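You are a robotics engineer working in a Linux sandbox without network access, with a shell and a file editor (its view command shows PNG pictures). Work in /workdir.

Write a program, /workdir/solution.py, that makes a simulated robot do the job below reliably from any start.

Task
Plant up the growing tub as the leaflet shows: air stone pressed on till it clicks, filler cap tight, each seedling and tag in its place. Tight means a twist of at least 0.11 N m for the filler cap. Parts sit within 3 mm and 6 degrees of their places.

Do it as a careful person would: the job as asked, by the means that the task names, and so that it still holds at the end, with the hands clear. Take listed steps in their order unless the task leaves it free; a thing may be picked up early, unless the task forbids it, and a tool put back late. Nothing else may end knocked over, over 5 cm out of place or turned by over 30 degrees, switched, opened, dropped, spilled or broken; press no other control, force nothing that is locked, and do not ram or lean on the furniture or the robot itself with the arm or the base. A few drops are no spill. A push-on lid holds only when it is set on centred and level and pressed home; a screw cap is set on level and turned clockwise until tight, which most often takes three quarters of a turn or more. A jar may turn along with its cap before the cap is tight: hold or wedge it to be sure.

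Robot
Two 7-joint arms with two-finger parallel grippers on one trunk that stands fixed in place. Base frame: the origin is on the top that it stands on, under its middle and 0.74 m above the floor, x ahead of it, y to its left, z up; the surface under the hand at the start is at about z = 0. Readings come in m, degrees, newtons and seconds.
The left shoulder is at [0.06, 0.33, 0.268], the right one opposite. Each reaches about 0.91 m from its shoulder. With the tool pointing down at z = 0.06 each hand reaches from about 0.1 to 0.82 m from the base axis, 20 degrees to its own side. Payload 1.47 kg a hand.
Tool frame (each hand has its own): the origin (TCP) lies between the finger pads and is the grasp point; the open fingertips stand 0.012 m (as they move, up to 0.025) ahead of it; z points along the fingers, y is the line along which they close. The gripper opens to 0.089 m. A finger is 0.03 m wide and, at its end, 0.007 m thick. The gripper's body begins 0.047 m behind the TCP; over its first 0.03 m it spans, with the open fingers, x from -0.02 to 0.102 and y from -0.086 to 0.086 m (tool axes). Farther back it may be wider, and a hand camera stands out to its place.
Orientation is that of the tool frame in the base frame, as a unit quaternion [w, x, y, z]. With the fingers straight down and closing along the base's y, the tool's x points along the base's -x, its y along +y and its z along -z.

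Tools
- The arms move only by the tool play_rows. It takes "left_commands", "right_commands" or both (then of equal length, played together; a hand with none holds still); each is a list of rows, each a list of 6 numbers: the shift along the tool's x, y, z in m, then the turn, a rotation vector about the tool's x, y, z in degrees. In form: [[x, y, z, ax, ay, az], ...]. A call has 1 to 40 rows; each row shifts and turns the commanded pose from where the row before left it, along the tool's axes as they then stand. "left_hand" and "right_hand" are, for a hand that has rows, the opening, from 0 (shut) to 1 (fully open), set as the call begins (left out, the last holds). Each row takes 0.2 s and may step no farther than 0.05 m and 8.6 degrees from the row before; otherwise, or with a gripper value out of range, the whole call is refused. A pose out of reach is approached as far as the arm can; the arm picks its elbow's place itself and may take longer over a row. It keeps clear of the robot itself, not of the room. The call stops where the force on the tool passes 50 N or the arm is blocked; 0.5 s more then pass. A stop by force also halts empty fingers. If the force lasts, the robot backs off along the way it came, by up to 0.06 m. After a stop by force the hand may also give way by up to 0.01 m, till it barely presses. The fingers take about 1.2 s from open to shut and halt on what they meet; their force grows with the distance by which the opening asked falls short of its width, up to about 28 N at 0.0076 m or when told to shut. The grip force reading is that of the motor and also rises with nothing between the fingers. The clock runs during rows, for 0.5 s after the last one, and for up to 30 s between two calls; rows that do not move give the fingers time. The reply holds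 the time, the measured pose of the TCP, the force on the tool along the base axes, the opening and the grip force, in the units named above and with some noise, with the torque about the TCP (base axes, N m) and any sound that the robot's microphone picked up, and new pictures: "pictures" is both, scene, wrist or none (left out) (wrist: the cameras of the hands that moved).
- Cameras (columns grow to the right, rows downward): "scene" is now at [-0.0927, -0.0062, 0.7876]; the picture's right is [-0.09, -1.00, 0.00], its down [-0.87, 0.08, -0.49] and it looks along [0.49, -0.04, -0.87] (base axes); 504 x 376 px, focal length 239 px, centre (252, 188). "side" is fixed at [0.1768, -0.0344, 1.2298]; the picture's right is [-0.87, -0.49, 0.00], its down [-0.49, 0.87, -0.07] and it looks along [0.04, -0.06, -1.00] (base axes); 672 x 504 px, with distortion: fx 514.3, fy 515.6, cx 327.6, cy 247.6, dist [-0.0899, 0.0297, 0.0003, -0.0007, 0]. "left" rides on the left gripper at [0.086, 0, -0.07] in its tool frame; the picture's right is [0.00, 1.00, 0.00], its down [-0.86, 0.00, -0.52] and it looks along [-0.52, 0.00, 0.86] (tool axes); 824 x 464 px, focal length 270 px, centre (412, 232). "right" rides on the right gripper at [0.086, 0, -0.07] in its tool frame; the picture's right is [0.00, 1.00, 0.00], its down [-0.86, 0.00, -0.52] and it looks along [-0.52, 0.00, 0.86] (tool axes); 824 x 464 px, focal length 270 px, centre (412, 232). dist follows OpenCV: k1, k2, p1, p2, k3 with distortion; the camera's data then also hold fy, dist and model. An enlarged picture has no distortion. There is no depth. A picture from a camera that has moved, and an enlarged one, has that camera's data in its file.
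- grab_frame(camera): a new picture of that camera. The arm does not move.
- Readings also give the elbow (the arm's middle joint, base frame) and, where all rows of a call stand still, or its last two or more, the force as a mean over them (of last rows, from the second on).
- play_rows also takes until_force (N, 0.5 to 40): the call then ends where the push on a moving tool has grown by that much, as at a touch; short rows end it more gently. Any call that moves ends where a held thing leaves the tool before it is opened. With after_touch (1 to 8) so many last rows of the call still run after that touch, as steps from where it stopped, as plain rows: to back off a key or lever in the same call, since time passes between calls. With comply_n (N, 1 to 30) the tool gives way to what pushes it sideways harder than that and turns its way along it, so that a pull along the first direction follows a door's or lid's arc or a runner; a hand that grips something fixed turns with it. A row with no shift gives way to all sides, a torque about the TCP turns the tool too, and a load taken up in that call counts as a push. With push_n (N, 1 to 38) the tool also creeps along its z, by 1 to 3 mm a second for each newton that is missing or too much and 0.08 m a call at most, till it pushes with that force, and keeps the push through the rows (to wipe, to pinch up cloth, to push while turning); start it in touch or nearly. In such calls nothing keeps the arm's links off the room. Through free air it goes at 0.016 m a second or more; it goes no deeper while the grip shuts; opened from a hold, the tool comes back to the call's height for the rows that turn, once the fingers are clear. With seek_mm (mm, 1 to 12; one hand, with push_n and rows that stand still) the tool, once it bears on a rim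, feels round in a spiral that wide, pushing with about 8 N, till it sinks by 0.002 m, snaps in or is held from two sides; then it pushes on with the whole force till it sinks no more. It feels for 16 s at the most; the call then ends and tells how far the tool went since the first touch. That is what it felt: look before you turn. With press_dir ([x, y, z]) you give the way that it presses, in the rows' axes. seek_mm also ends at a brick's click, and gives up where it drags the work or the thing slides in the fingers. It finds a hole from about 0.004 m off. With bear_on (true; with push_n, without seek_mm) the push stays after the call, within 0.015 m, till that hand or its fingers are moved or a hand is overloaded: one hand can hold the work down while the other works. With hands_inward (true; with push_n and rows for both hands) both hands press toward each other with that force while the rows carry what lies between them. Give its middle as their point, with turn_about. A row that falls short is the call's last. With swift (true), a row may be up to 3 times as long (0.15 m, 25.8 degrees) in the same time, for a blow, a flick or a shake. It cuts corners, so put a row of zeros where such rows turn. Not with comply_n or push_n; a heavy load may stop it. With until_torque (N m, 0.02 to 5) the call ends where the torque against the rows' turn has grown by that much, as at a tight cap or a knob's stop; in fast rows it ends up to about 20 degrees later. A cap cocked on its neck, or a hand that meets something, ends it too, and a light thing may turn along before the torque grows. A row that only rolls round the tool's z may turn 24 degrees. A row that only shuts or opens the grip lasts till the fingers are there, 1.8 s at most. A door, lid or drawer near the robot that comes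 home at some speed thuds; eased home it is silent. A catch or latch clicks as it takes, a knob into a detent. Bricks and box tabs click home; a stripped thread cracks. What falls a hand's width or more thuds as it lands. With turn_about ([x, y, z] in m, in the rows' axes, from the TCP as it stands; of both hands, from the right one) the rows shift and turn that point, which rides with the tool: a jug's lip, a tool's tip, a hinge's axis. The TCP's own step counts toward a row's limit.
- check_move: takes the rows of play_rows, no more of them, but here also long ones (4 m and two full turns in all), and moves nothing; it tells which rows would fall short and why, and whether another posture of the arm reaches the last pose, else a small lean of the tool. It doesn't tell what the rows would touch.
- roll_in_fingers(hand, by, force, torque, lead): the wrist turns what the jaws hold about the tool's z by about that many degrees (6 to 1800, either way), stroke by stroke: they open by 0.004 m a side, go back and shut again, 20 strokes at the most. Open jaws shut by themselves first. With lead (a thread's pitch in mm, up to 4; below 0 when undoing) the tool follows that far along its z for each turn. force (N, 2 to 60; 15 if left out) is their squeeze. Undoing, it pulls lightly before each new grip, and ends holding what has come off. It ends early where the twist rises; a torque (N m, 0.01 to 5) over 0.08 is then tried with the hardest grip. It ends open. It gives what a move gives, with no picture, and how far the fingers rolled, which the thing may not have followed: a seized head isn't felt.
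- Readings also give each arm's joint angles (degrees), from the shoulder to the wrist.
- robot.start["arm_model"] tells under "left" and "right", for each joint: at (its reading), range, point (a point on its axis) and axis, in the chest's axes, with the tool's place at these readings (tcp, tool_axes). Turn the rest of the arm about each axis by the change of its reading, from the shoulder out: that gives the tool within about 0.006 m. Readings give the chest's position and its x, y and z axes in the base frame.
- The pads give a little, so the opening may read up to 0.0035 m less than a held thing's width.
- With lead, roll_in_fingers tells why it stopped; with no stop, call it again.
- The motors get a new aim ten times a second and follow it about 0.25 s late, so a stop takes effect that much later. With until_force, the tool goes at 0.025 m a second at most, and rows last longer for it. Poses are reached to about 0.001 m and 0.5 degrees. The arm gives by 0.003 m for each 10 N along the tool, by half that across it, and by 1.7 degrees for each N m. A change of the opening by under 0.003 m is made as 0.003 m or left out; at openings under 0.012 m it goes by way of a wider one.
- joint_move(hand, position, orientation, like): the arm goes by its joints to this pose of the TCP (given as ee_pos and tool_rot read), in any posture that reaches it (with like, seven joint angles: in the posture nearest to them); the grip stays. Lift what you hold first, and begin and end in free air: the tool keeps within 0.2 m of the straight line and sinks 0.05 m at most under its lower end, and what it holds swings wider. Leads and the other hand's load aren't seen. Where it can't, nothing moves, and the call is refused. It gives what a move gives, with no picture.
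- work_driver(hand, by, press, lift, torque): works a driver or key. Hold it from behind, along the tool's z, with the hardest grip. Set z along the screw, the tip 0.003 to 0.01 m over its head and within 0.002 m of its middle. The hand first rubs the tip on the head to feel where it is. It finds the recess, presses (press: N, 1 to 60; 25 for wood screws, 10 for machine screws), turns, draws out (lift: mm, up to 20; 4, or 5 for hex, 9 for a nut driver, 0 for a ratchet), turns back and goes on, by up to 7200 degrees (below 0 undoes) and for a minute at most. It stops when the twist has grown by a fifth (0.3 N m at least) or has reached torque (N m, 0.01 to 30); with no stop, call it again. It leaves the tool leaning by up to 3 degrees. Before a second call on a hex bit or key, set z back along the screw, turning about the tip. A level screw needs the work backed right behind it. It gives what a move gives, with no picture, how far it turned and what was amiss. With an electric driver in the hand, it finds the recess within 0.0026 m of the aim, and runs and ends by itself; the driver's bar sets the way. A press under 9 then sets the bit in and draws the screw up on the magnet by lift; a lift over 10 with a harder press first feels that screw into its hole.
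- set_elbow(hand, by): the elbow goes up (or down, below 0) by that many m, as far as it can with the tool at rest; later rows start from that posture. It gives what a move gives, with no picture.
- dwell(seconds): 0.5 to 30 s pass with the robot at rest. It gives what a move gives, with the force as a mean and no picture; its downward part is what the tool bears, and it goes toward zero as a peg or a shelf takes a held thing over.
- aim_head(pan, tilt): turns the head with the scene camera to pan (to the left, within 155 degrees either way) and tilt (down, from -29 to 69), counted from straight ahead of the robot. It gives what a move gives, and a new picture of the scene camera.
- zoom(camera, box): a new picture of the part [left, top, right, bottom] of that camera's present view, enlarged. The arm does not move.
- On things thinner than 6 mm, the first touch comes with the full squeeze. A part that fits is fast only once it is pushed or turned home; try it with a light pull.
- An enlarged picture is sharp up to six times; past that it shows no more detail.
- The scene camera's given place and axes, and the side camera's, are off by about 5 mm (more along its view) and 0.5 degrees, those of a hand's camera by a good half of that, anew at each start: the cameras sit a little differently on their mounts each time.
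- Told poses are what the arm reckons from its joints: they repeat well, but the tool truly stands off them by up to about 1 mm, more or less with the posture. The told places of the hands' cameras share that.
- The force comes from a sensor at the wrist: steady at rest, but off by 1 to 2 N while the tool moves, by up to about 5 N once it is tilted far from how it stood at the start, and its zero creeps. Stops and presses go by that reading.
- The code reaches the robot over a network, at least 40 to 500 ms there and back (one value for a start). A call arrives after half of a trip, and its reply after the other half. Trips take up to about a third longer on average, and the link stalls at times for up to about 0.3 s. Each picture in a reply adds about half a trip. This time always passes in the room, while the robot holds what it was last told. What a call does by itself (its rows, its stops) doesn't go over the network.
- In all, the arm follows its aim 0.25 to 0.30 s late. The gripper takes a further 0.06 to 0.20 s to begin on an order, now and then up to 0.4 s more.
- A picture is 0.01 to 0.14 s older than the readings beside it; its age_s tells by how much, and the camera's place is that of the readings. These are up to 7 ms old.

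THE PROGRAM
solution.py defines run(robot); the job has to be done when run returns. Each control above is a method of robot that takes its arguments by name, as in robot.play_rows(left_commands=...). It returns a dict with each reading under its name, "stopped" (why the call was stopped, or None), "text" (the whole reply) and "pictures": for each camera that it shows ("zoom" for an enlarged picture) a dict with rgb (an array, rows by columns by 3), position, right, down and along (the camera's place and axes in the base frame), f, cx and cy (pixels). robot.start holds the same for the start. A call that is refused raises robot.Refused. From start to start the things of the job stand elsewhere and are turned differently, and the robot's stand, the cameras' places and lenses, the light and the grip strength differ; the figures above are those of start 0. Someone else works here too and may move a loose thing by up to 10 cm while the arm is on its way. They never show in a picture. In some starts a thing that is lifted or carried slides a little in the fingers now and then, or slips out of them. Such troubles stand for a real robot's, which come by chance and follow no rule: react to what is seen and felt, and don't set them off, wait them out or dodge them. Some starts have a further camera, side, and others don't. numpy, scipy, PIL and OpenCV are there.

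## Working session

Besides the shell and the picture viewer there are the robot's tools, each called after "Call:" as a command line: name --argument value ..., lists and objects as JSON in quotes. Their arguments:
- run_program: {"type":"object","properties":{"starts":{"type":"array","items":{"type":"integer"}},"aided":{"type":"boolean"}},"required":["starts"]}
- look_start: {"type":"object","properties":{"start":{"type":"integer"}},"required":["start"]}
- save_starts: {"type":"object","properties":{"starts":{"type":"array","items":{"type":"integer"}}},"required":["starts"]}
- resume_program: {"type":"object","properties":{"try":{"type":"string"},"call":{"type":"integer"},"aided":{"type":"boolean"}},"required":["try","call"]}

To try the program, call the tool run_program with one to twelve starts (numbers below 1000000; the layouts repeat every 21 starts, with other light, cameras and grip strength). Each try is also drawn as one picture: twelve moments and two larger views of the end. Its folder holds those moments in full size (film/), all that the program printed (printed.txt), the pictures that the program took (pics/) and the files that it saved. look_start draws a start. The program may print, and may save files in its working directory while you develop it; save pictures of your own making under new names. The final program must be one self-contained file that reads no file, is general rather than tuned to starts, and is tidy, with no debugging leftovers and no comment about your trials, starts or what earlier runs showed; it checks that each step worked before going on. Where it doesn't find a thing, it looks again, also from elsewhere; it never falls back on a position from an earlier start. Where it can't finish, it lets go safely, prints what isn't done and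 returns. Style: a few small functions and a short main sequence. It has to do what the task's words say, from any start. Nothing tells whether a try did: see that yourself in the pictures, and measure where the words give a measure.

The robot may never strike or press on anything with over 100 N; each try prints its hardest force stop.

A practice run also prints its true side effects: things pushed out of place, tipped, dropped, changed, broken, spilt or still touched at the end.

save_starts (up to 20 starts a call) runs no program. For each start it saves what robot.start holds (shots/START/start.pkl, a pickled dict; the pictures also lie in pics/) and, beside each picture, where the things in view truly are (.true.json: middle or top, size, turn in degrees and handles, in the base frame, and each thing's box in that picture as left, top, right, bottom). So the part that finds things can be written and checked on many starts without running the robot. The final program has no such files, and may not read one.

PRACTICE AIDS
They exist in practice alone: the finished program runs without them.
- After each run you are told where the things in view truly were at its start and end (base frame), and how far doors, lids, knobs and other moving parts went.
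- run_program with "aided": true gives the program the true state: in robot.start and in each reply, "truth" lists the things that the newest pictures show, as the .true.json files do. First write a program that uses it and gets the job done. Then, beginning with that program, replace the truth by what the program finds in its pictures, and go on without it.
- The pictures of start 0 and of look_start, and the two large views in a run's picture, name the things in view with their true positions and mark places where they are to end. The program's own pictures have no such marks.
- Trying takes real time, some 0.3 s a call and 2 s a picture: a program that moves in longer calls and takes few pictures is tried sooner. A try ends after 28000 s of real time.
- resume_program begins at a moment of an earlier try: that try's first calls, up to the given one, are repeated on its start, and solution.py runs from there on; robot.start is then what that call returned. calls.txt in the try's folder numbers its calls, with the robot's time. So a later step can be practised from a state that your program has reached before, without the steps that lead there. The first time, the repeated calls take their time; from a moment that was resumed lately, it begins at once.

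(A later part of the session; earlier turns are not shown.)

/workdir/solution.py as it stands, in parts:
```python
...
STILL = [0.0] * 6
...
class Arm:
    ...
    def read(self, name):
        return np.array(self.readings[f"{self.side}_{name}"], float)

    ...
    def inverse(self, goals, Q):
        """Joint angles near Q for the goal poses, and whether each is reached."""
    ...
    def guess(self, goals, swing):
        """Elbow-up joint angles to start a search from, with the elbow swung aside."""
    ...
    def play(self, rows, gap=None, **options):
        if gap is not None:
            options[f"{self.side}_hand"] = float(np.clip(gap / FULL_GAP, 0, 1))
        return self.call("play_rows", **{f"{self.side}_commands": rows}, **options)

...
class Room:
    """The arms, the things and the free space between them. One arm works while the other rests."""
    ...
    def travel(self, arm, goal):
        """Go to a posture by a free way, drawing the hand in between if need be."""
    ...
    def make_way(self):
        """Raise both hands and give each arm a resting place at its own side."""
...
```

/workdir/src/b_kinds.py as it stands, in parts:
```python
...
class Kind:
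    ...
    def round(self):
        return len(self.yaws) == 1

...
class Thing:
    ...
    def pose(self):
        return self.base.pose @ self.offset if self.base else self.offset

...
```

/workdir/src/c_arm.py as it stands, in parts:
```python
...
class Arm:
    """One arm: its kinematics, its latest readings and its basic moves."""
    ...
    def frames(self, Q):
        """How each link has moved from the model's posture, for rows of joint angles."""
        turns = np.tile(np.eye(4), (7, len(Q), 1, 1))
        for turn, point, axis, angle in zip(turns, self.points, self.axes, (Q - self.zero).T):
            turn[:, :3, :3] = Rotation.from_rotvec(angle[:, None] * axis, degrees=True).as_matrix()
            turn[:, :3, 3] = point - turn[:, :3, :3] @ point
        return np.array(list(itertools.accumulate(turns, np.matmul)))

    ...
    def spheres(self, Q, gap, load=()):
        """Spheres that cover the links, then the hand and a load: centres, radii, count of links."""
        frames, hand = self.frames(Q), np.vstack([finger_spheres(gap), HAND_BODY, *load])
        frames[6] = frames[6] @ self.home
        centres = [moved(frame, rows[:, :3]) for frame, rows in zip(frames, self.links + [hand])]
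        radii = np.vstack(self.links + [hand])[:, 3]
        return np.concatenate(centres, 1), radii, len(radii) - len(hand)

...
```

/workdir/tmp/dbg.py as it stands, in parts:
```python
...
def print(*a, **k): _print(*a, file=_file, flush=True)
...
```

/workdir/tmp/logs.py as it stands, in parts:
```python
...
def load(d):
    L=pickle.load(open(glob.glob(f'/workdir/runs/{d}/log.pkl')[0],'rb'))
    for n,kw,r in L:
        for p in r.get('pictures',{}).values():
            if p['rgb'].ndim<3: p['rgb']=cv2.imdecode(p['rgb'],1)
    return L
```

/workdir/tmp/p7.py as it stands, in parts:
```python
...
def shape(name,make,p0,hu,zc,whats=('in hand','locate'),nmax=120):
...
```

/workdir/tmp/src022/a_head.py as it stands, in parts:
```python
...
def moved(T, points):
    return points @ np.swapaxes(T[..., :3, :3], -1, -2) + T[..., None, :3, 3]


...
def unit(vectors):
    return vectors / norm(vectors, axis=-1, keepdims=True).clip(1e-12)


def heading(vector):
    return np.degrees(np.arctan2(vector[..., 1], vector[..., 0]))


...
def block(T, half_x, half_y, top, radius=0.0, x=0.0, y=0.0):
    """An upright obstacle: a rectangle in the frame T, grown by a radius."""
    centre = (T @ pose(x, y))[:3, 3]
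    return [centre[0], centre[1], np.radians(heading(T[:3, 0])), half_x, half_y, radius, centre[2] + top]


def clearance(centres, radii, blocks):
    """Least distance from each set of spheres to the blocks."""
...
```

View /workdir/runs/023_start52/film.png

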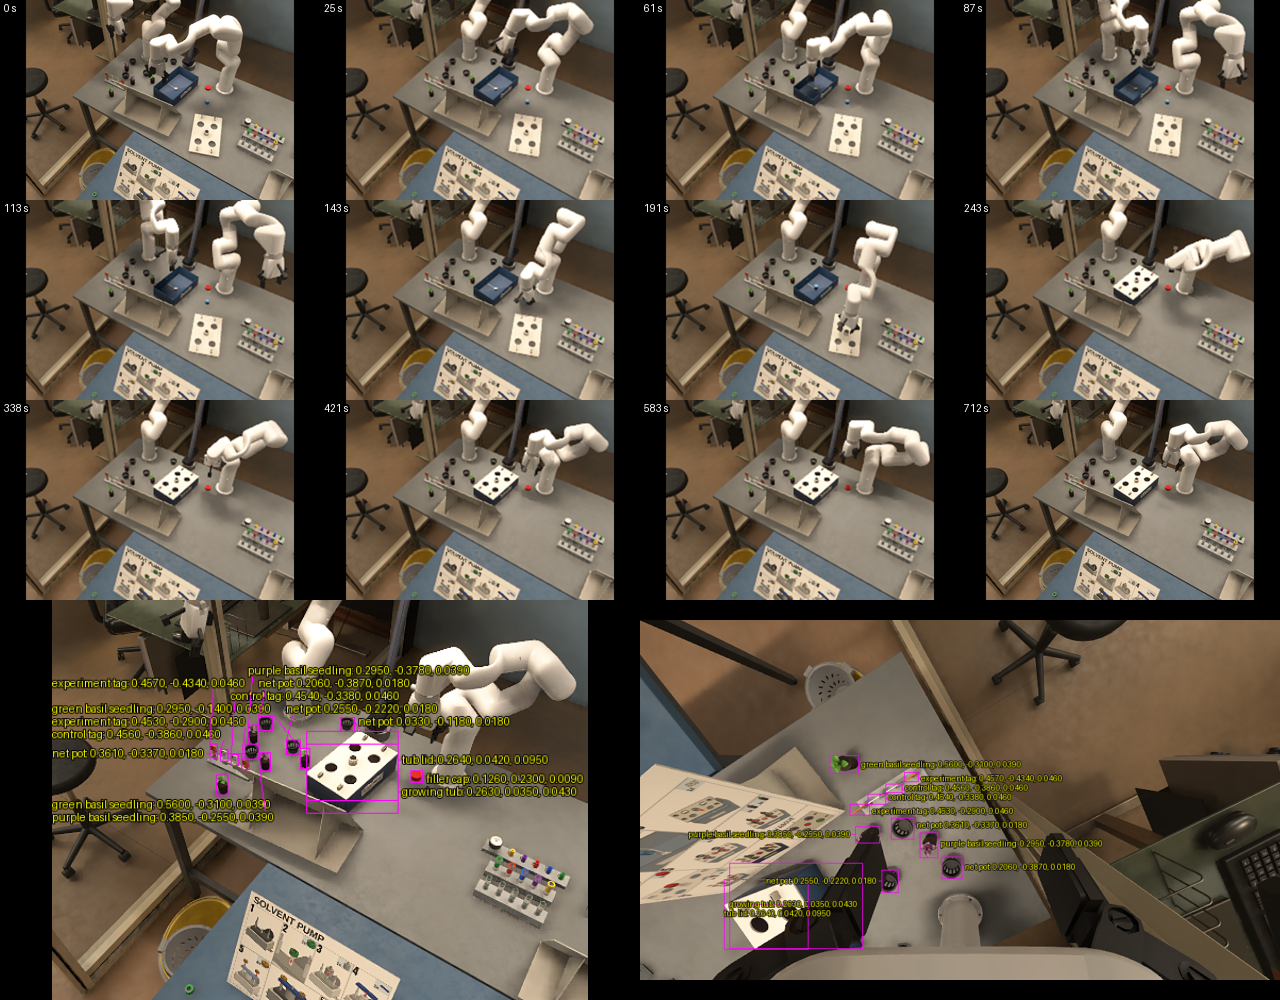

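```bash
cd /workdir/tmp; python3 - <<'E'
import pickle,numpy as np
np.set_printoptions(precision=3,suppress=True,linewidth=200)
L=pickle.load(open('../runs/023_start52/log.pkl','rb'))
for i in list(range(118,126))+list(range(166,173)):
    n,kw,r=L[i]
    if 'left_ee_pos' in r: print(i,n,np.array(r['left_ee_pos']),np.array(r['left_joint angles']), [l for l in r['text'].split('\n') if 'reach' in l])
E
cat q5.py; grep -h -A3 "filler cap" ../runs/0[12]*_start{10,31}/notes.txt | grep -i "carry\|setback" | head; grep -h "CARRY filler" ../runs/02[12]*/notes.txt; grep -h "reach" ../runs/0*/notes.txt | cut -c1-330 | head -20
```

```text
118 joint_move [0.136 0.236 0.25 ] [  59.3  -59.5  -44.   154.9    4.3  102.5 -118.1] []
119 play_rows [0.137 0.236 0.25 ] [  59.4  -59.3  -44.2  154.7    4.2  102.5 -118.2] []
120 play_rows [0.136 0.237 0.104] [  63.5  -43.   -64.3  167.9   -9.    76.6 -133.4] []
122 play_rows [0.138 0.234 0.104] [  64.4  -42.6  -64.5  167.6   -8.5   76.1 -133.3] []
123 play_rows [0.138 0.234 0.102] [  64.7  -42.2  -65.   167.7   -8.6   75.5 -133.6] ["left hand out of reach, approached as far as the arm can: row 1 (row 1: the arm would meet the robot's body; short by 0.007 m and 0.0 degrees)"]
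124 play_rows [0.138 0.234 0.132] [  61.2  -47.7  -59.   166.2   -6.7   82.4 -130.1] []
125 play_rows [0.138 0.233 0.25 ] [  59.7  -58.8  -44.   154.7    4.5  102.  -118.2] []
166 joint_move [0.136 0.232 0.25 ] [ 42.6 -56.4 -22.2 155.8   8.9 102.3  51. ] []
167 play_rows [0.136 0.232 0.25 ] [ 42.7 -56.3 -22.1 155.8   8.9 102.3  50.9] []
168 play_rows [0.134 0.231 0.106] [ 40.9 -43.5 -29.7 173.7   2.9  74.6  39.1] []
170 play_rows [0.137 0.234 0.105] [ 39.5 -45.  -31.2 174.2   1.6  74.6  41. ] []
171 play_rows [0.137 0.234 0.102] [ 39.6 -44.2 -31.5 174.4   1.6  73.8  40.6] ["left hand out of reach, approached as far as the arm can: row 1 (row 1: the arm would meet the robot's body; short by 0.006 m and 0.0 degrees)"]
172 play_rows [0.137 0.233 0.132] [ 38.7 -49.6 -28.7 171.8   2.9  81.2  43.3] []
from pl2 import *
np.set_printoptions(precision=3,suppress=True,linewidth=200)
def parts(room,arm,Q,gap,without):
    centres, radii, links = arm.spheres(Q, gap)
    other = room.other(arm)
    theirs, their_radii, _ = other.spheres(other.rest[None], FULL_GAP)
    between = (norm(centres[:, :, None] - theirs[0], axis=-1) - their_radii - radii[:, None]).min()-.06
    columns = [block(arm.foot, 0, 0, 0.34, 0.06), block(other.foot, 0, 0, 0.25, 0.052)]
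    own = clearance(centres[:, links:], radii[links:], columns)[0]
    out={'between':between,'own':own}
    for i,f in enumerate(room.fixtures): out[f'fix{i}']=clearance(centres,radii,[f])[0]
    for t in room.things:
        if t is not without and t.blocks(): out[t.kind.name]=min(out.get(t.kind.name,9),clearance(centres,radii,t.blocks())[0])
    out['range']=np.minimum(Q - EASY_RANGE[0], EASY_RANGE[1] - Q).min()*.001
    return {k:round(float(v)*1e3) for k,v in out.items() if v<.012}
for s,kind in ((7,STONE),(6,POT),(20,POT)):
    rb,room=setup(s)
    print(s,'end',room.end,'tub',room.all(TUB)[0].pose[:2,3])
    for th in room.all(kind):
        best=[]
        for arm in room.arms:
            for lean in (0,12,-12,24,-24,36,-36,-42,48,58):
                if apart(arm.foot,th.pose)>.85: continue
                h=grips(kind,lean,.005); Q,sc=stances(room,arm,th.pose@h,kind.width+.027,th); i=sc.argmax(); best.append((sc[i],arm,lean,Q[i],th.pose@h[i]))
        best.sort(key=lambda b:-b[0])
        print('  ',th.pose[:2,3],[(round(b[0]*1e3),b[1].side[0],b[2]) for b in best[:5]])
        b=best[0]
        if b[0]<.005:
            q,_=b[1].inverse(b[4][None],b[3][None]); print('      ',b[3].round(),parts(room,b[1],b[3][None],kind.width+.027,th),q.round(),parts(room,b[1],q,kind.width+.027,th))
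[138] CARRY filler cap left -42.0 6.35
SETBACK the filler cap is not where it was
[161] CARRY filler cap left -42.0 9.39
SETBACK the filler cap is not where it was
[184] CARRY filler cap left -42.0 9.39
SETBACK the filler cap is not where it was
[207] CARRY filler cap left -42.0 9.39
SETBACK the filler cap is not where it was
[230] CARRY filler cap left -42.0 9.39
SETBACK the filler cap is not where it was
[146] CARRY filler cap left -24.0 9.48
[167] CARRY filler cap left 0.0 12.48
[115] CARRY filler cap left 0.0 12.94
[115] CARRY filler cap left -24.0 8.09
[136] CARRY filler cap left 0.0 12.9
[114] CARRY filler cap right -24.0 10.0
[136] CARRY filler cap left 0.0 13.0
[113] CARRY filler cap left 0.0 13.03
[115] CARRY filler cap left 0.0 13.03
[135] CARRY filler cap left -24.0 9.88
[156] CARRY filler cap left 0.0 13.07
[164] CARRY filler cap left -0.0 12.26
[135] CARRY filler cap right -12.0 10.06
[163] CARRY filler cap right -12.0 9.97
[190] CARRY filler cap right -12.0 9.97
[217] CARRY filler cap right -12.0 9.97
[244] CARRY filler cap right -12.0 9.97
[135] CARRY filler cap left 0.0 12.97
[138] CARRY filler cap left -42.0 6.35
[161] CARRY filler cap left -42.0 9.39
[184] CARRY filler cap left -42.0 9.39
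[207] CARRY filler cap left -42.0 9.39
[230] CARRY filler cap left -42.0 9.39
[115] CARRY filler cap left 0.0 13.02
     [8] t=None check_move None ["right hand would fall short: row 37, 38, 39, 40 (row 37: the arm would meet the robot's body; short by 0.008 m and 0.0 degrees; no clear posture reach"]
60 0 pole 0.25 37 [0.016 0.01 ] between 0.083 (12/14,4) col 0.179 own 0.212 pole -0.077 | right hand would fall short: row 37, 38, 39, 40 (row 37: the arm would meet the robot's body; short by 0.008 m and 0.0 degrees; no clear posture reaches the last pose fro
60 0 pole 0.13 35 [0.034 0.015] between 0.111 (12/14,3) col 0.162 own 0.219 pole -0.058 | right hand would fall short: row 35, 36, 37, 38, 39, 40 (row 35: the arm would meet the robot's body; short by 0.007 m and 0.0 degrees; no clear posture reaches the last 
60 0 own 0.25 34 [ 0.108 -0.253] between 0.361 (12/14,4) col 0.443 own -0.010 pole 0.148 | right hand would fall short: row 34, 35, 36, 37, 38, 39, 40 (row 34: the arm would meet the robot's body; short by 0.006 m and 0.0 degrees; no clear posture reaches the l
     [16] t=None check_move None ["right hand would fall short: row 38, 39, 40 (row 38: the arm would meet the robot's body; short by 0.009 m and 0.0 degrees; no clear posture reaches t"]
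150 0 pole 0.25 38 [0.007 0.008] between 0.083 (12/14,4) col 0.192 own 0.197 pole -0.086 | right hand would fall short: row 38, 39, 40 (row 38: the arm would meet the robot's body; short by 0.009 m and 0.0 degrees; no clear posture reaches the last pose from he
150 0 pole 0.13 34 [0.043 0.018] between 0.111 (12/14,3) col 0.172 own 0.198 pole -0.054 | right hand would fall short: row 34, 35, 36, 37, 38, 39, 40 (row 34: the arm would meet the robot's body; short by 0.012 m and 0.0 degrees; no clear posture reaches the l
90 30 pole 0.25 33 [0.052 0.021] between 0.114 (35/14,3) col 0.214 own 0.167 pole -0.065 | right hand would fall short: row 33, 34, 35, 36, 37, 38, 39, 40 (row 33: the arm would meet the robot's body; short by 0.007 m and 0.0 degrees; no clear posture reaches t
     [26] t=None check_move None ['every row is in reach']
90 30 behind 0.1 41 [0.03 0.17] between 0.038 (35/14,0) col 0.045 own 0.315 pole -0.092 | every row is in reach
     [206] t=478.5 play_rows None ["right hand out of reach, approached as far as the arm can: row 17 (row 17: the arm would meet the robot's body; short by 0.01 m and 0.0 degrees)"]
     [257] t=573.3 play_rows None ["right hand out of reach, approached as far as the arm can: row 17 (row 17: the arm would meet the robot's body; short by 0.01 m and 0.0 degrees)"]
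     [77] t=161.9 play_rows None ['right hand out of reach, approached as far as the arm can: row 7 (row 7: the arm would meet the other arm; short by 0.022 m and 0.0 degrees)']
     [140] t=311.7 play_rows None ['right hand out of reach, approached as far as the arm can: row 5 (row 5: the arm would meet the other arm; short by 0.009 m and 0.0 degrees)']
     [167] t=352.6 play_rows None ['right hand out of reach, approached as far as the arm can: row 5 (row 5: the arm would meet the other arm; short by 0.009 m and 0.0 degrees)']
     [194] t=396.8 play_rows None ['right hand out of reach, approached as far as the arm can: row 5 (row 5: the arm would meet the other arm; short by 0.007 m and 0.0 degrees)']
     [221] t=436.7 play_rows None ['right hand out of reach, approached as far as the arm can: row 5 (row 5: the arm would meet the other arm; short by 0.01 m and 0.0 degrees)']
     [248] t=480.1 play_rows None ['right hand out of reach, approached as far as the arm can: row 5 (row 5: the arm would meet the other arm; short by 0.01 m and 0.0 degrees)']
     [141] t=287.3 play_rows None ['right hand out of reach, approached as far as the arm can: row 7 (row 7: the arm is stretched; short by 0.011 m and 0.0 degrees)']
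     [123] t=239.3 play_rows None ["left hand out of reach, approached as far as the arm can: row 1 (row 1: the arm would meet the robot's body; short by 0.007 m and 0.0 degrees)"]grep: ../runs/0[12]*_start10/notes.txt: No such file or directory
```

```bash
cd /workdir/tmp; cat logs.py; cat fake.py; cat > sc1.py <<'E'
from sv import *
np.set_printoptions(precision=0,suppress=True,linewidth=200)
rows=[]
for d in sorted(glob.glob('/workdir/runs/0[12][0-9]_*/log.pkl')):
    if d.split('/')[-2]<'015': continue
    L=pickle.load(open(d,'rb'))
    if 'arm_model' not in L[0][2]: continue
    st=L[0][2]
    for i,(n,kw,r) in enumerate(L):
        if 'left_joint angles' not in r or n=='grab_frame': continue
        side='left' if 'left_commands' in kw or kw.get('hand')=='left' else 'right'
        t=r['text']; why='body' if "meet the robot's body" in t else 'other' if 'meet the other' in t else 'self' if 'would meet' in t else ''
        if n=='check_move': continue
        rows.append((d.split('/')[-2],i,side,why,r['left_joint angles'],r['right_joint angles'],r['left_finger_gap'],r['right_finger_gap']))
    if 'models' not in globals(): models={}
    models[d.split('/')[-2]]={k:st[k] for k in st if k!='pictures'}
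pickle.dump((rows,models),open('postures.pkl','wb')); print(len(rows),[r[:4] for r in rows if r[3]])
E
python3 sc1.py
```

```text
import pickle, cv2, numpy as np, glob
def load(d):
    L=pickle.load(open(glob.glob(f'/workdir/runs/{d}/log.pkl')[0],'rb'))
    for n,kw,r in L:
        for p in r.get('pictures',{}).values():
            if p['rgb'].ndim<3: p['rgb']=cv2.imdecode(p['rgb'],1)
    return L
import pickle, numpy as np
from scipy.spatial.transform import Rotation
class Fake:
    """kinematic stand-in, no pictures"""
    class Refused(Exception): pass
    def __init__(s, n, Arm):
        s.start=pickle.load(open(f'/workdir/shots/{n}/start.pkl','rb')); s.r=dict(s.start); s.r['pictures']={}; s.r['text']=''
        s.arm={h:Arm(s,h,s.r) for h in('left','right')}; s.n=0
    def set(s,h,q):
        T=s.arm[h].frames(np.array(q,float)[None])[6,0]@s.arm[h].home
        s.r[h+'_joint angles']=list(q); s.r[h+'_ee_pos']=list(T[:3,3]); s.r[h+'_tool_rot']=list(np.roll(Rotation.from_matrix(T[:3,:3]).as_quat(),1)); s.n+=1
        return dict(s.r)
    def joint_move(s,hand,position,orientation,like): return s.set(hand,like)
    def grab_frame(s,camera): return dict(s.r)
    def play_rows(s,**kw):
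        for h in('left','right'):
            if h+'_hand' in kw: s.r[h+'_finger_gap']=kw[h+'_hand']*.089
            if h+'_commands' in kw:
                a=s.arm[h]; T=a.tool; q=a.read('joint angles')
                for row in kw[h+'_commands']:
                    D=np.eye(4); D[:3,3]=row[:3]; D[:3,:3]=Rotation.from_rotvec(row[3:],True).as_matrix(); T=T@D
                q,ok=a.inverse(T[None],q[None])
                if not ok[0]: print('FAKE: short',h,T[:3,3])
                s.set(h,q[0])
        return dict(s.r)
11760 [('021_start25', 206, 'right', 'body'), ('021_start25', 257, 'right', 'body'), ('021_start29', 77, 'right', 'other'), ('021_start29', 140, 'right', 'other'), ('021_start29', 167, 'right', 'other'), ('021_start29', 194, 'right', 'other'), ('021_start29', 221, 'right', 'other'), ('021_start29', 248, 'right', 'other'), ('023_start52', 123, 'left', 'body'), ('023_start52', 171, 'left', 'body')]
```

```bash
cd /workdir/tmp; cat > sc2.py <<'E'
from sv import *
np.set_printoptions(precision=0,suppress=True,linewidth=200)
rows,models=pickle.load(open('postures.pkl','rb'))
arms={d:{s:Arm(types.SimpleNamespace(start=m),s,m) for s in('left','right')} for d,m in models.items()}
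A=arms['023_start52']['left']; link=np.concatenate([[i]*len(l) for i,l in enumerate(A.links)]); nl=len(link)
out=[]
for d,i,side,why,ql,qr,gl,gr in rows:
    a=arms[d][side]; q,g=(ql,gl) if side=='left' else (qr,gr); o=arms[d]['right' if side=='left' else 'left']; qo,go=(qr,gr) if side=='left' else (ql,gl)
    c,r,n=a.spheres(np.array([q]),g); c=c[0]; lk=np.r_[link,[6]*(len(r)-n)]
    D=norm(c[:,None]-c[None],axis=2)-r-r[:,None]
    own=[D[lk==u][:,lk==v].min() for u,v in((6,0),(6,1),(6,2),(5,0),(5,1),(4,0),(4,1),(3,0))]
    col=[clearance(c[None,lk==u],r[lk==u],[block(a.foot,0,0,.21,.06)])[0] for u in(6,5,4)]
    c2,r2,_=o.spheres(np.array([qo]),go); D=norm(c[:,None]-c2[0][None],axis=2)-r2-r[:,None]; k=np.unravel_index(D.argmin(),D.shape)
    pole=clearance(c[None],r,[block(pose(-.08),.03,0,1,.05)])[0]
    out.append((np.r_[own,col,pole,D.min()]*1e3,lk[k[0]],lk[k[1]],d,i,why,np.array(q)))
print('60 61 62 50 51 40 41 30 | col6 col5 col4 | pole between')
for o in out:
    if o[5]: print(*o)
M=np.array([o[0] for o in out]); ok=np.array([not o[5] for o in out])
for k in range(M.shape[1]):
    print(k); seen=set()
    for j in np.argsort(M[:,k]):
        if ok[j] and out[j][3] not in seen: seen.add(out[j][3]); print('   ',*out[j])
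        if len(seen)>2: break
E
python3 sc2.py
```

```text
60 61 62 50 51 40 41 30 | col6 col5 col4 | pole between
[ 86.  75. 325. 102.  79.  89.  69. 108.  12. 102. 137. 103. 253.] 5 1 021_start25 206 body [ 31. -24.  31. 165.  20.  80.  -0.]
[ 86.  74. 325. 101.  79.  89.  69. 108.  10. 101. 137. 104. 253.] 5 1 021_start25 257 body [ 31. -24.  31. 165.  20.  80.  -1.]
[372. 361. 358. 342. 286. 287. 189. 178. 381. 376. 341.  95.  24.] 6 1 021_start29 77 other [ 68.   7.   6. 114.  13.  57.  98.]
[469. 401. 342. 443. 309. 364. 208. 178. 472. 470. 405.  99.  19.] 6 1 021_start29 140 other [74. 28. -3. 84. 14. 66. 96.]
[471. 393. 331. 458. 312. 376. 211. 178. 474. 485. 415. 104.  27.] 6 1 021_start29 167 other [73. 31. -1. 79. 14. 72. 82.]
[470. 393. 331. 458. 312. 376. 211. 178. 473. 485. 415. 104.  28.] 6 1 021_start29 194 other [73. 31. -2. 79. 14. 72. 82.]
[471. 392. 330. 459. 313. 377. 211. 178. 474. 487. 417. 105.  28.] 6 1 021_start29 221 other [72. 31. -0. 78. 12. 72. 83.]
[471. 392. 330. 460. 313. 377. 211. 178. 475. 487. 417. 102.  28.] 6 1 021_start29 248 other [74. 31. -2. 78. 14. 72. 82.]
[ 47.  79. 309.  87. 143. 106.  92.  98.  14.  92. 129. 198. 406.] 6 1 023_start52 123 body [  65.  -42.  -65.  168.   -9.   76. -134.]
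[ 51.  88. 319.  52. 100.  67.  65.  74.   6.  73. 108. 178. 400.] 6 1 023_start52 171 body [ 40. -44. -32. 174.   2.  74.  41.]
0
    [  7.  36. 246. 108. 141. 140. 113. 140.  30. 165. 223. 179. 361.] 6 1 023_start52 166  [ 43. -56. -22. 156.   9. 102.  51.]
    [ 13.  78. 232.  40. 104. 118. 105.  93.  33. 104. 166. 146. 399.] 1 1 023_start51 274  [  -6. -111.  -35.  169.  -38.  120.   32.]
    [ 14.  18. 264. 128. 110. 164. 130. 166.  37. 174. 260.  96. 261.] 5 1 021_start25 260  [ 34. -41.  21. 148.  14. 114.   0.]
1
    [ 36.   1. 260. 129. 114. 154. 122. 162.  47. 175. 246.  99. 278.] 6 1 021_start27 252  [ 36. -42.  15. 150.  21. 112.  15.]
    [ 14.   7. 275.  69.  85.  96.  84.  96.  33. 137. 203.  89. 288.] 6 1 023_start52 283  [ 70. -78.   1. 168.   1.  90. -50.]
    [ 24.   8. 267. 134. 115. 169. 133. 169.  36. 179. 264. 102. 237.] 5 1 023_start46 173  [ 38. -40.  22. 147.  13. 113.  -2.]
2
    [434. 283. 206. 525. 315. 421. 209. 178. 435. 539. 453. 176. 394.] 1 1 023_start48 274  [  1.  52.  -3.  39.  26. 125.  36.]
    [209. 148. 228. 314. 245. 264. 177. 178. 270. 376. 350.  38.  74.] 3 6 023_start44 2  [-94. -63.  42. 115.  41. 114. 128.]
    [ 13.  78. 232.  40. 104. 118. 105.  93.  33. 104. 166. 146. 399.] 1 1 023_start51 274  [  -6. -111.  -35.  169.  -38.  120.   32.]
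3
    [ 75. 115. 334.  30.  77.  74.  73.  59.  80.  90. 136. 182. 396.] 6 1 022_start39 379  [ 47. -65. -30. 179. -30.  66.  16.]
    [ 50.  86. 315.  32.  71.  70.  68.  61.  64.  89. 149. 133. 323.] 6 1 023_start52 330  [ 74. -77. -20. 178. -20.  78.  14.]
    [ 81. 103. 349.  33.  57.  57.  59.  61.  52.  96. 118. 103. 328.] 2 2 023_start43 735  [ -36.  -50.   -4.  178.   -4.   52. -111.]
4
    [ 76.  67. 335.  31.  19.  18.  31.  60.  82.  91. 107. 153. 402.] 1 1 022_start39 365  [ -1. -64.  29. 178.  29.  65. -15.]
    [ 77.  67. 341.  35.  23.  23.  35.  63.  48.  97. 103.  32. 235.] 2 2 023_start43 455  [-87. -56.  28. 178.  27.  58.  95.]
    [101.  91. 355.  62.  24.  92.  50.  81.  40.  87. 137. 110. 319.] 2 2 021_start21 215  [-67. -29.  48. 172. -17.  54. -45.]
5
    [ 76.  67. 335.  31.  19.  18.  31.  60.  82.  91. 107. 153. 402.] 1 1 022_start39 365  [ -1. -64.  29. 178.  29.  65. -15.]
    [ 77.  67. 341.  35.  23.  23.  35.  63.  48.  97. 103.  32. 235.] 2 2 023_start43 455  [-87. -56.  28. 178.  27.  58.  95.]
    [ 52.  45. 314.  35.  28.  28.  41.  63.  66.  90. 133.  58. 300.] 2 2 023_start44 391  [-34. -77.  24. 178.  23.  79. -18.]
6
    [ 65.  53. 327.  57.  31.  32.  29.  78.  41. 115. 114.  71. 291.] 2 2 022_start36 249  [-35. -55.  37. 173.  35.  60. 149.]
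    [ 76.  67. 335.  31.  19.  18.  31.  60.  82.  91. 107. 153. 402.] 1 1 022_start39 365  [ -1. -64.  29. 178.  29.  65. -15.]
    [ 99.  73. 347.  54.  32.  32.  32.  76.  90. 114. 114. 152. 290.] 6 1 022_start38 247  [ 26. -55.  35. 174.  33.  60. -61.]
7
    [ 75. 115. 334.  30.  77.  74.  73.  59.  80.  90. 136. 182. 396.] 6 1 022_start39 379  [ 47. -65. -30. 179. -30.  66.  16.]
    [ 50.  86. 315.  32.  71.  70.  68.  61.  64.  89. 149. 133. 323.] 6 1 023_start52 330  [ 74. -77. -20. 178. -20.  78.  14.]
    [ 81. 103. 349.  33.  57.  57.  59.  61.  52.  96. 118. 103. 328.] 2 2 023_start43 735  [ -36.  -50.   -4.  178.   -4.   52. -111.]
8
    [ 50.  86. 317.  53. 101.  68.  66.  75.   6.  74. 110. 178. 399.] 6 1 023_start52 170  [ 40. -45. -31. 174.   2.  75.  41.]
    [ 30.  44. 300.  33.  51.  51.  55.  62.  10.  93. 139. 130. 367.] 1 1 023_start44 307  [-21. -71.   2. 178.   2.  73.  99.]
    [ 86.  74. 325. 101.  79.  89.  69. 108.  11. 101. 137.  97. 253.] 5 1 021_start25 258  [ 31. -24.  31. 165.  20.  80.  -1.]
9
    [142. 153. 372.  39.  55.  56.  58.  66. 122.  60.  81. 131. 297.] 5 1 023_start48 170  [ 58. -19.   3. 177.   2.  22.  -2.]
    [107. 157. 348.  76. 137.  92.  81.  90.  19.  61.  62. 172. 401.] 1 1 023_start44 287  [  18.  -46. -113.  170.   -2.   52. -136.]
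    [112. 142. 361.  37.  80.  41.  49.  64.  42.  61.  64. 173. 407.] 1 1 022_start37 92  [ 30. -25. -25. 177.  13.  41.  42.]
10
    [183. 233. 370.  94. 146.  35.  50. 103. 149. 106.  59. 142. 290.] 5 1 021_start30 86  [100.  -9. -38. 166.  63.  17.  62.]
    [125. 178. 356.  90. 145. 105.  90. 100.  28.  62.  62. 173. 406.] 1 1 023_start44 285  [  28.  -49. -125.  167.   -4.   47. -138.]
    [112. 142. 361.  37.  80.  41.  49.  64.  42.  61.  64. 173. 407.] 1 1 022_start37 92  [ 30. -25. -25. 177.  13.  41.  42.]
11
    [206. 201. 322. 240. 233. 218. 165. 178. 197. 264. 295. -11. 107.] 5 2 016_start4 9  [ 80. -16.   5. 137.   1.  84.  -1.]
    [ 30.  38. 296.  45.  55.  62.  62.  75.  55. 106. 173.   1. 160.] 3 1 023_start51 282  [-102.  -84.    7.  174.    7.   90.    3.]
    [ 55.  33. 281. 136. 126. 133. 108. 139.  88. 198. 246.   4. 200.] 3 2 023_start43 454  [-93. -64.  17. 156.  15.  86.  94.]
12
    [494. 401. 333. 469. 314. 391. 216. 178. 502. 502. 437. 107.  12.] 6 1 018_start2 69  [ 72.  29.  -0.  74.   0.  77. -34.]
    [374. 358. 311. 404. 301. 345. 207. 178. 326. 411. 369. 106.  13.] 5 1 018_start6 407  [72. 35.  3. 97. -2. 90.  0.]
    [494. 400. 333. 470. 314. 392. 216. 178. 503. 503. 438. 107.  13.] 6 1 021_start23 69  [ 72.  29.  -0.  74.   0.  77. -34.]
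```

```bash
cd /workdir/tmp; cat > sc3.py <<'E'
from sv import *
import matplotlib
E
cat > sc3.py <<'E'
from sv import *
np.set_printoptions(precision=0,suppress=True,linewidth=200)
rows,models=pickle.load(open('postures.pkl','rb'))
arms={d:{s:Arm(types.SimpleNamespace(start=m),s,m) for s in('left','right')} for d,m in models.items()}
out=[]
for d,i,side,why,ql,qr,gl,gr in rows:
    a=arms[d][side]; q,g=(ql,gl) if side=='left' else (qr,gr)
    T=a.frames(np.array([q]))[6,0]@a.home
    P=moved(T,np.array([[0,0,0],[0,0,-.05],[0,0,-.1],[.086,0,-.07]]))-a.foot[:3,3]
    r=np.hypot(P[:,0],P[:,1])
    if r.min()<.15 and T[2,3]<.245 or why=='body': out.append((r[0],d,i,side,why,np.c_[r,P[:,2]].ravel()*1e3,round(g*1e3),'bear',round(heading(P[0])),'tool dir of col',unit(T[:3,:3].T@(-P[0]*[1,1,0]))*100))
seen=set()
for o in sorted(out,key=lambda o:o[0]):
    k=(o[1],o[2]//6)
    if o[4] or (k not in seen and o[0]<.15): print(*o[1:])
    seen.add(k)
E
python3 sc3.py | head -50; grep -h " own " ../runs/00*/printed.txt ../runs/01*/printed.txt ../runs/01*/notes.txt 2>/dev/null | grep -v "pole 0.\(25\|13\) 3" | cut -c1-200 | head -20
```

```text
021_start25 257 right body [111.  93. 139. 130. 169. 167. 210.  87.] 76 bear 82 tool dir of col [-59.  61.  53.]
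021_start25 258 right  [111.  93. 139. 130. 169. 167. 210.  87.] 89 bear 82 tool dir of col [-59.  61.  53.]
021_start25 206 right body [112.  94. 140. 131. 170. 168. 211.  89.] 76 bear 82 tool dir of col [-59.  61.  53.]
021_start27 70 left  [113.  72. 143. 112. 172. 153. 224.  78.] 56 bear 47 tool dir of col [-81.   4.  59.]
023_start48 76 left  [113.  34. 143.  75. 172. 115. 224.  40.] 28 bear 47 tool dir of col [-81.  -7.  59.]
021_start27 73 left  [113.  34. 143.  74. 172. 115. 224.  40.] 56 bear 47 tool dir of col [-81.   4.  59.]
018_start6 75 left  [113.  64. 143. 104. 172. 144. 224.  69.] 28 bear 47 tool dir of col [-81.   3.  59.]
018_start6 70 left  [114.  72. 144. 112. 173. 152. 225.  77.] 56 bear 47 tool dir of col [-81.   3.  59.]
023_start48 71 left  [114. 112. 144. 152. 173. 192. 225. 118.] 56 bear 48 tool dir of col [-81.  -7.  59.]
023_start46 167 right  [115.  73. 145. 110. 176. 147. 217.  67.] 76 bear 85 tool dir of col [-62.  54.  57.]
023_start46 170 right  [116.  44. 145.  82. 176. 119. 218.  39.] 76 bear 85 tool dir of col [-63.  53.  56.]
021_start25 180 right  [117.  73. 145. 110. 175. 148. 216.  68.] 76 bear 83 tool dir of col [-59.  61.  53.]
021_start25 231 right  [117.  73. 145. 110. 175. 147. 215.  67.] 76 bear 83 tool dir of col [-58.  61.  53.]
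021_start25 234 right  [117. 103. 145. 140. 175. 177. 216.  97.] 89 bear 83 tool dir of col [-59.  61.  53.]
022_start38 178 right  [120. 160. 139. 205. 158. 251. 224. 189.] 60 bear 18 tool dir of col [-87.  31.  38.]
022_start38 183 right  [120.  54. 139. 100. 159. 146. 224.  84.] 34 bear 19 tool dir of col [-87.  32.  38.]
023_start52 120 left  [120. 104. 137. 138. 161. 171. 119. 215.] 67 bear -51 tool dir of col [22. 94. 25.]
021_start23 308 right  [122.  75. 141. 121. 161. 166. 224. 103.] 76 bear -10 tool dir of col [-82. -43.  37.]
023_start52 171 left body [123. 103. 135. 143. 152. 183. 190. 108.] 67 bear -51 tool dir of col [-26. -95.  19.]
023_start44 407 right  [123.  76. 141. 121. 160. 167. 223. 104.] 76 bear -10 tool dir of col [-80. -48.  36.]
023_start43 165 right  [123. 114. 153. 155. 182. 195. 234. 120.] 76 bear -70 tool dir of col [-80.   3.  59.]
021_start23 392 right  [123.  77. 142. 122. 161. 168. 225. 105.] 76 bear -10 tool dir of col [-83. -42.  37.]
021_start23 367 right  [124. 106. 142. 152. 161. 197. 225. 135.] 89 bear -10 tool dir of col [-83. -42.  37.]
023_start44 410 right  [124.  46. 141.  92. 160. 138. 223.  76.] 76 bear -10 tool dir of col [-79. -50.  35.]
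021_start23 280 right  [124.  77. 143. 122. 162. 168. 226. 105.] 76 bear -10 tool dir of col [-83. -42.  37.]
023_start52 123 left body [124. 102. 141. 136. 164. 169. 122. 213.] 67 bear -51 tool dir of col [22. 94. 25.]
021_start23 364 right  [124.  76. 143. 121. 162. 167. 225. 105.] 76 bear -10 tool dir of col [-83. -42.  37.]
021_start24 410 right  [124. 189. 133. 238. 142. 287. 214. 239.] 19 bear 25 tool dir of col [-83.  52.  18.]
021_start23 336 right  [124.  77. 143. 122. 162. 168. 225. 106.] 76 bear -10 tool dir of col [-83. -43.  37.]
021_start23 283 right  [124. 107. 143. 152. 162. 198. 226. 135.] 89 bear -10 tool dir of col [-83. -42.  37.]
023_start43 172 right  [124.  46. 153.  86. 183. 127. 235.  52.] 50 bear -71 tool dir of col [-81.   2.  58.]
018_start13 105 left  [125.  34. 154.  74. 183. 115. 234.  40.] 56 bear -26 tool dir of col [-79. -20.  58.]
023_start51 427 right  [128. 115. 156. 155. 184. 196. 235. 121.] 76 bear -95 tool dir of col [-77.  31.  56.]
023_start51 276 right  [128. 210. 128. 260. 128. 310. 207. 281.] 89 bear -75 tool dir of col [-86. -50.  -0.]
023_start51 432 right  [128.  46. 156.  86. 185. 127. 236.  52.] 50 bear -95 tool dir of col [-77.  31.  56.]
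023_start51 274 right  [128. 180. 128. 230. 128. 280. 207. 251.] 89 bear -75 tool dir of col [-86. -51.  -0.]
023_start51 425 right  [129. 115. 157. 155. 185. 195. 236. 121.] 76 bear -93 tool dir of col [-76.  34.  55.]
021_start22 192 right  [130.  75. 159. 115. 188. 156. 240.  81.] 76 bear -72 tool dir of col [-81.   5.  59.]
021_start22 167 right  [131. 104. 160. 145. 189. 185. 241. 111.] 88 bear -72 tool dir of col [-81.   6.  59.]
021_start30 207 right  [132.  74. 159. 115. 187. 155. 237.  80.] 76 bear -95 tool dir of col [-73.  42.  54.]
021_start30 210 right  [132. 105. 159. 146. 187. 186. 237. 111.] 88 bear -95 tool dir of col [-73.  42.  53.]
021_start30 235 right  [133.  74. 160. 115. 188. 155. 238.  80.] 76 bear -95 tool dir of col [-73.  42.  53.]
021_start30 322 right  [133. 105. 160. 145. 187. 186. 238. 111.] 88 bear -95 tool dir of col [-73.  42.  53.]
021_start30 266 right  [133. 105. 160. 145. 188. 186. 238. 111.] 88 bear -96 tool dir of col [-74.  41.  54.]
022_start39 141 left  [133. 107. 149. 153. 166. 199. 226. 137.] 67 bear -9 tool dir of col [-71. -63.  31.]
021_start23 119 left  [133.  67. 154. 112. 174. 158. 240.  95.] 66 bear -34 tool dir of col [-91.  -8.  41.]
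021_start30 263 right  [133.  75. 160. 116. 188. 156. 238.  82.] 76 bear -96 tool dir of col [-74.  41.  54.]
021_start30 294 right  [134. 104. 161. 145. 189. 185. 239. 110.] 88 bear -96 tool dir of col [-74.  41.  54.]
021_start23 123 left  [134.  33. 154.  79. 174. 125. 241.  62.] 40 bear -35 tool dir of col [-91.  -8.  41.]
021_start30 293 right  [134.  74. 161. 114. 189. 155. 239.  80.] 88 bear -96 tool dir of col [-74.  41.  53.]
60 0 col 0.25 16 [0.233 0.183] between 0.058 (32/14,1) col 0.097 own 0.427 pole 0.060 | right hand would fall short: row 16, 17, 18, 19, 20, 21, 22, 23, 24, 25, 26, 27, 28, 29, 30, 31, 32, 33, 34, 35,
60 0 col 0.05 21 [0.198 0.212] between 0.053 (13/14,0) col 0.033 own 0.443 pole 0.041 | right hand would fall short: row 21, 22, 23, 24, 25, 26, 27, 28, 29, 30, 31, 32, 33, 34, 35, 36, 37, 38, 39, 40 
60 0 behind 0.1 31 [0.107 0.152] between 0.029 (12/14,2) col 0.058 own 0.363 pole -0.008 | right hand would fall short: row 31, 32, 33, 34, 35, 36, 37, 38, 39, 40 (row 31: the arm would meet the other
60 0 own 0.05 26 [ 0.164 -0.164] between 0.318 (12/14,3) col 0.345 own 0.108 pole 0.087 | right hand would fall short: row 26, 27, 28, 29, 30, 31, 32, 33, 34, 35, 36, 37, 38, 39, 40 (row 26: the arm w
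60 0 own 0.25 34 [ 0.108 -0.253] between 0.361 (12/14,4) col 0.443 own -0.010 pole 0.148 | right hand would fall short: row 34, 35, 36, 37, 38, 39, 40 (row 34: the arm would meet the robot's body; sho
150 0 col 0.25 14 [0.247 0.171] between 0.061 (35/14,1) col 0.104 own 0.371 pole 0.069 | right hand would fall short: row 14, 15, 16, 17, 18, 19, 20, 21, 22, 23, 24, 25, 26, 27, 28, 29, 30, 31, 32, 33
150 0 col 0.05 22 [0.192 0.218] between 0.045 (13/14,0) col 0.011 own 0.402 pole 0.037 | right hand would fall short: row 22, 23, 24, 25, 26, 27, 28, 29, 30, 31, 32, 33, 34, 35, 36, 37, 38, 39, 40 (ro
150 0 behind 0.1 30 [0.115 0.15 ] between 0.035 (12/14,2) col 0.059 own 0.326 pole -0.002 | right hand would fall short: row 30, 31, 32, 33, 34, 35, 36, 37, 38, 39, 40 (row 30: the arm would meet the 
150 0 own 0.05 26 [ 0.164 -0.165] between 0.319 (12/14,3) col 0.346 own 0.067 pole 0.073 | right hand would fall short: row 26, 27, 28, 29, 30, 31, 32, 33, 34, 35, 36, 37, 38, 39, 40 (row 26: the arm 
150 0 own 0.25 30 [ 0.136 -0.209] between 0.330 (12/14,4) col 0.416 own -0.021 pole 0.104 | right hand would fall short: row 30, 31, 32, 33, 34, 35, 36, 37, 38, 39, 40 (row 30: the arm would meet the 
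90 30 col 0.25 20 [0.205 0.206] between 0.060 (32/14,1) col 0.090 own 0.374 pole 0.048 | right hand would fall short: row 20, 21, 22, 23, 24, 25, 26, 27, 28, 29, 30, 31, 32, 33, 34, 35, 36, 37, 38, 39
90 30 col 0.05 27 [0.157 0.247] between 0.050 (36/14,0) col 0.027 own 0.401 pole -0.028 | right hand would fall short: row 27, 28, 29, 30, 31, 32, 33, 34, 35, 36, 37, 38, 39, 40 (row 27: the arm would
90 30 pole 0.13 29 [0.088 0.031] between 0.152 (35/14,1) col 0.182 own 0.176 pole -0.051 | right hand would fall short: row 29, 30, 31, 32, 33, 34, 35, 36, 37, 38, 39, 40 (row 29: the arm would meet t
90 30 behind 0.1 41 [0.03 0.17] between 0.038 (35/14,0) col 0.045 own 0.315 pole -0.092 | every row is in reach
90 30 own 0.05 25 [ 0.171 -0.154] between 0.268 (35/14,0) col 0.258 own 0.111 pole -0.025 | right hand would fall short: row 25, 26, 27, 28, 29, 30, 31, 32, 33, 34, 35, 36, 37, 38, 39, 40 (row 25: the
90 30 own 0.25 30 [ 0.136 -0.209] between 0.345 (35/14,3) col 0.438 own -0.025 pole 0.147 | right hand would fall short: row 30, 31, 32, 33, 34, 35, 36, 37, 38, 39, 40 (row 30: the arm would meet the Exception ignored on flushing sys.stdout:
BrokenPipeError: [Errno 32] Broken pipe
```

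```bash
cd /workdir; cat > tmp/probe_self.py <<'E'

def _run(robot):
    room = Room(robot); room.make_way(); out = []
    for arm in room.arms[:1]:
        for gap in (0.05, 0.067):
          for turn in range(-165, 181, 30):
            B = arm.foot @ pose(yaw=20 * arm.inward)
            goal = np.array([B @ pose(0.33, 0, 0.3, turn, 0, 180)])
            Q, ok = arm.inverse(goal, arm.guess(goal, 0))
            if not ok[0]: continue
            try: room.travel(arm, Q[0]); arm.play([STILL] * 4, gap=gap)
            except Setback as s: print(s); continue
            for lean in (-42, -24, 0, 24, 36, 48):
              for z in (0.03, 0.1):
                G = B @ pose(0.2, 0, z, turn, -lean, 180)
                if (inv(B) @ G)[0, 2] > 0.2: continue
                D = inv(arm.tool) @ G
                rows = [[*map(float, D[:3, 3]), *map(float, Rotation.from_matrix(D[:3, :3]).as_rotvec(degrees=True))]]
                step = G[:3, :3].T @ (-0.003 * B[:3, 0])
                rows += [[*map(float, step), 0, 0, 0]] * 39
                try: r = robot.check_move(left_commands=rows)
                except robot.Refused as e: print(e); continue
                out.append((gap, turn, lean, z, G, B, arm.read("joint angles"), r["text"]))
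    pickle.dump(out, open("self.pkl", "wb"))
E
cat src/*.py tmp/dbg.py tmp/probe_self.py > solution.py; python3 -m py_compile solution.py && echo ok
```

```text
ok
```

Call:
run_program --starts '[52]' --aided true

```text
start 52: the program ran to its end; ended at 127 s after 260 calls; force stops 0; side effects: none; picture: runs/024_start52/film.png
truly, at the start (base frame, m): growing tub middle [0.263, 0.034, 0.043], turned 171.0 degrees; tub lid middle [0.492, 0.4, 0.02], turned 21.0 degrees; net pot middle [0.255, -0.222, 0.018], turned 100.0 degrees; green basil seedling middle [0.56, -0.31, 0.039], turned -118.0 degrees; control tag middle [0.456, -0.386, 0.046], turned -88.0 degrees; net pot middle [0.033, -0.118, 0.018], turned 148.0 degrees; green basil seedling middle [0.295, -0.14, 0.039], turned 164.0 degrees; experiment tag middle [0.453, -0.29, 0.046], turned -88.0 degrees; net pot middle [0.361, -0.337, 0.018], turned -91.0 degrees; purple basil seedling middle [0.385, -0.255, 0.039], turned -130.0 degrees; control tag middle [0.454, -0.338, 0.046], turned -88.0 degrees; net pot middle [0.206, -0.387, 0.018], turned -24.0 degrees; purple basil seedling middle [0.295, -0.378, 0.039], turned -125.0 degrees; experiment tag middle [0.457, -0.434, 0.046], turned -88.0 degrees; air stone middle [0.251, 0.287, 0.015], turned 109.0 degrees; filler cap middle [0.126, 0.23, 0.009], turned 33.0 degrees
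truly, at the end (base frame, m): growing tub middle [0.263, 0.034, 0.043], turned 171.0 degrees; tub lid middle [0.492, 0.4, 0.02], turned 21.0 degrees; net pot middle [0.255, -0.222, 0.018], turned 100.0 degrees; green basil seedling middle [0.56, -0.31, 0.039], turned -118.0 degrees; control tag middle [0.456, -0.386, 0.046], turned -88.0 degrees; net pot middle [0.033, -0.118, 0.018], turned 148.0 degrees; green basil seedling middle [0.295, -0.14, 0.039], turned 164.0 degrees; experiment tag middle [0.453, -0.29, 0.046], turned -88.0 degrees; net pot middle [0.361, -0.337, 0.018], turned -91.0 degrees; purple basil seedling middle [0.385, -0.255, 0.039], turned -130.0 degrees; control tag middle [0.454, -0.338, 0.046], turned -88.0 degrees; net pot middle [0.206, -0.387, 0.018], turned -24.0 degrees; purple basil seedling middle [0.295, -0.378, 0.039], turned -125.0 degrees; experiment tag middle [0.457, -0.434, 0.046], turned -88.0 degrees; air stone middle [0.251, 0.287, 0.015], turned 109.0 degrees; filler cap middle [0.126, 0.23, 0.009], turned 33.0 degrees
calls 261 t None real 335
```

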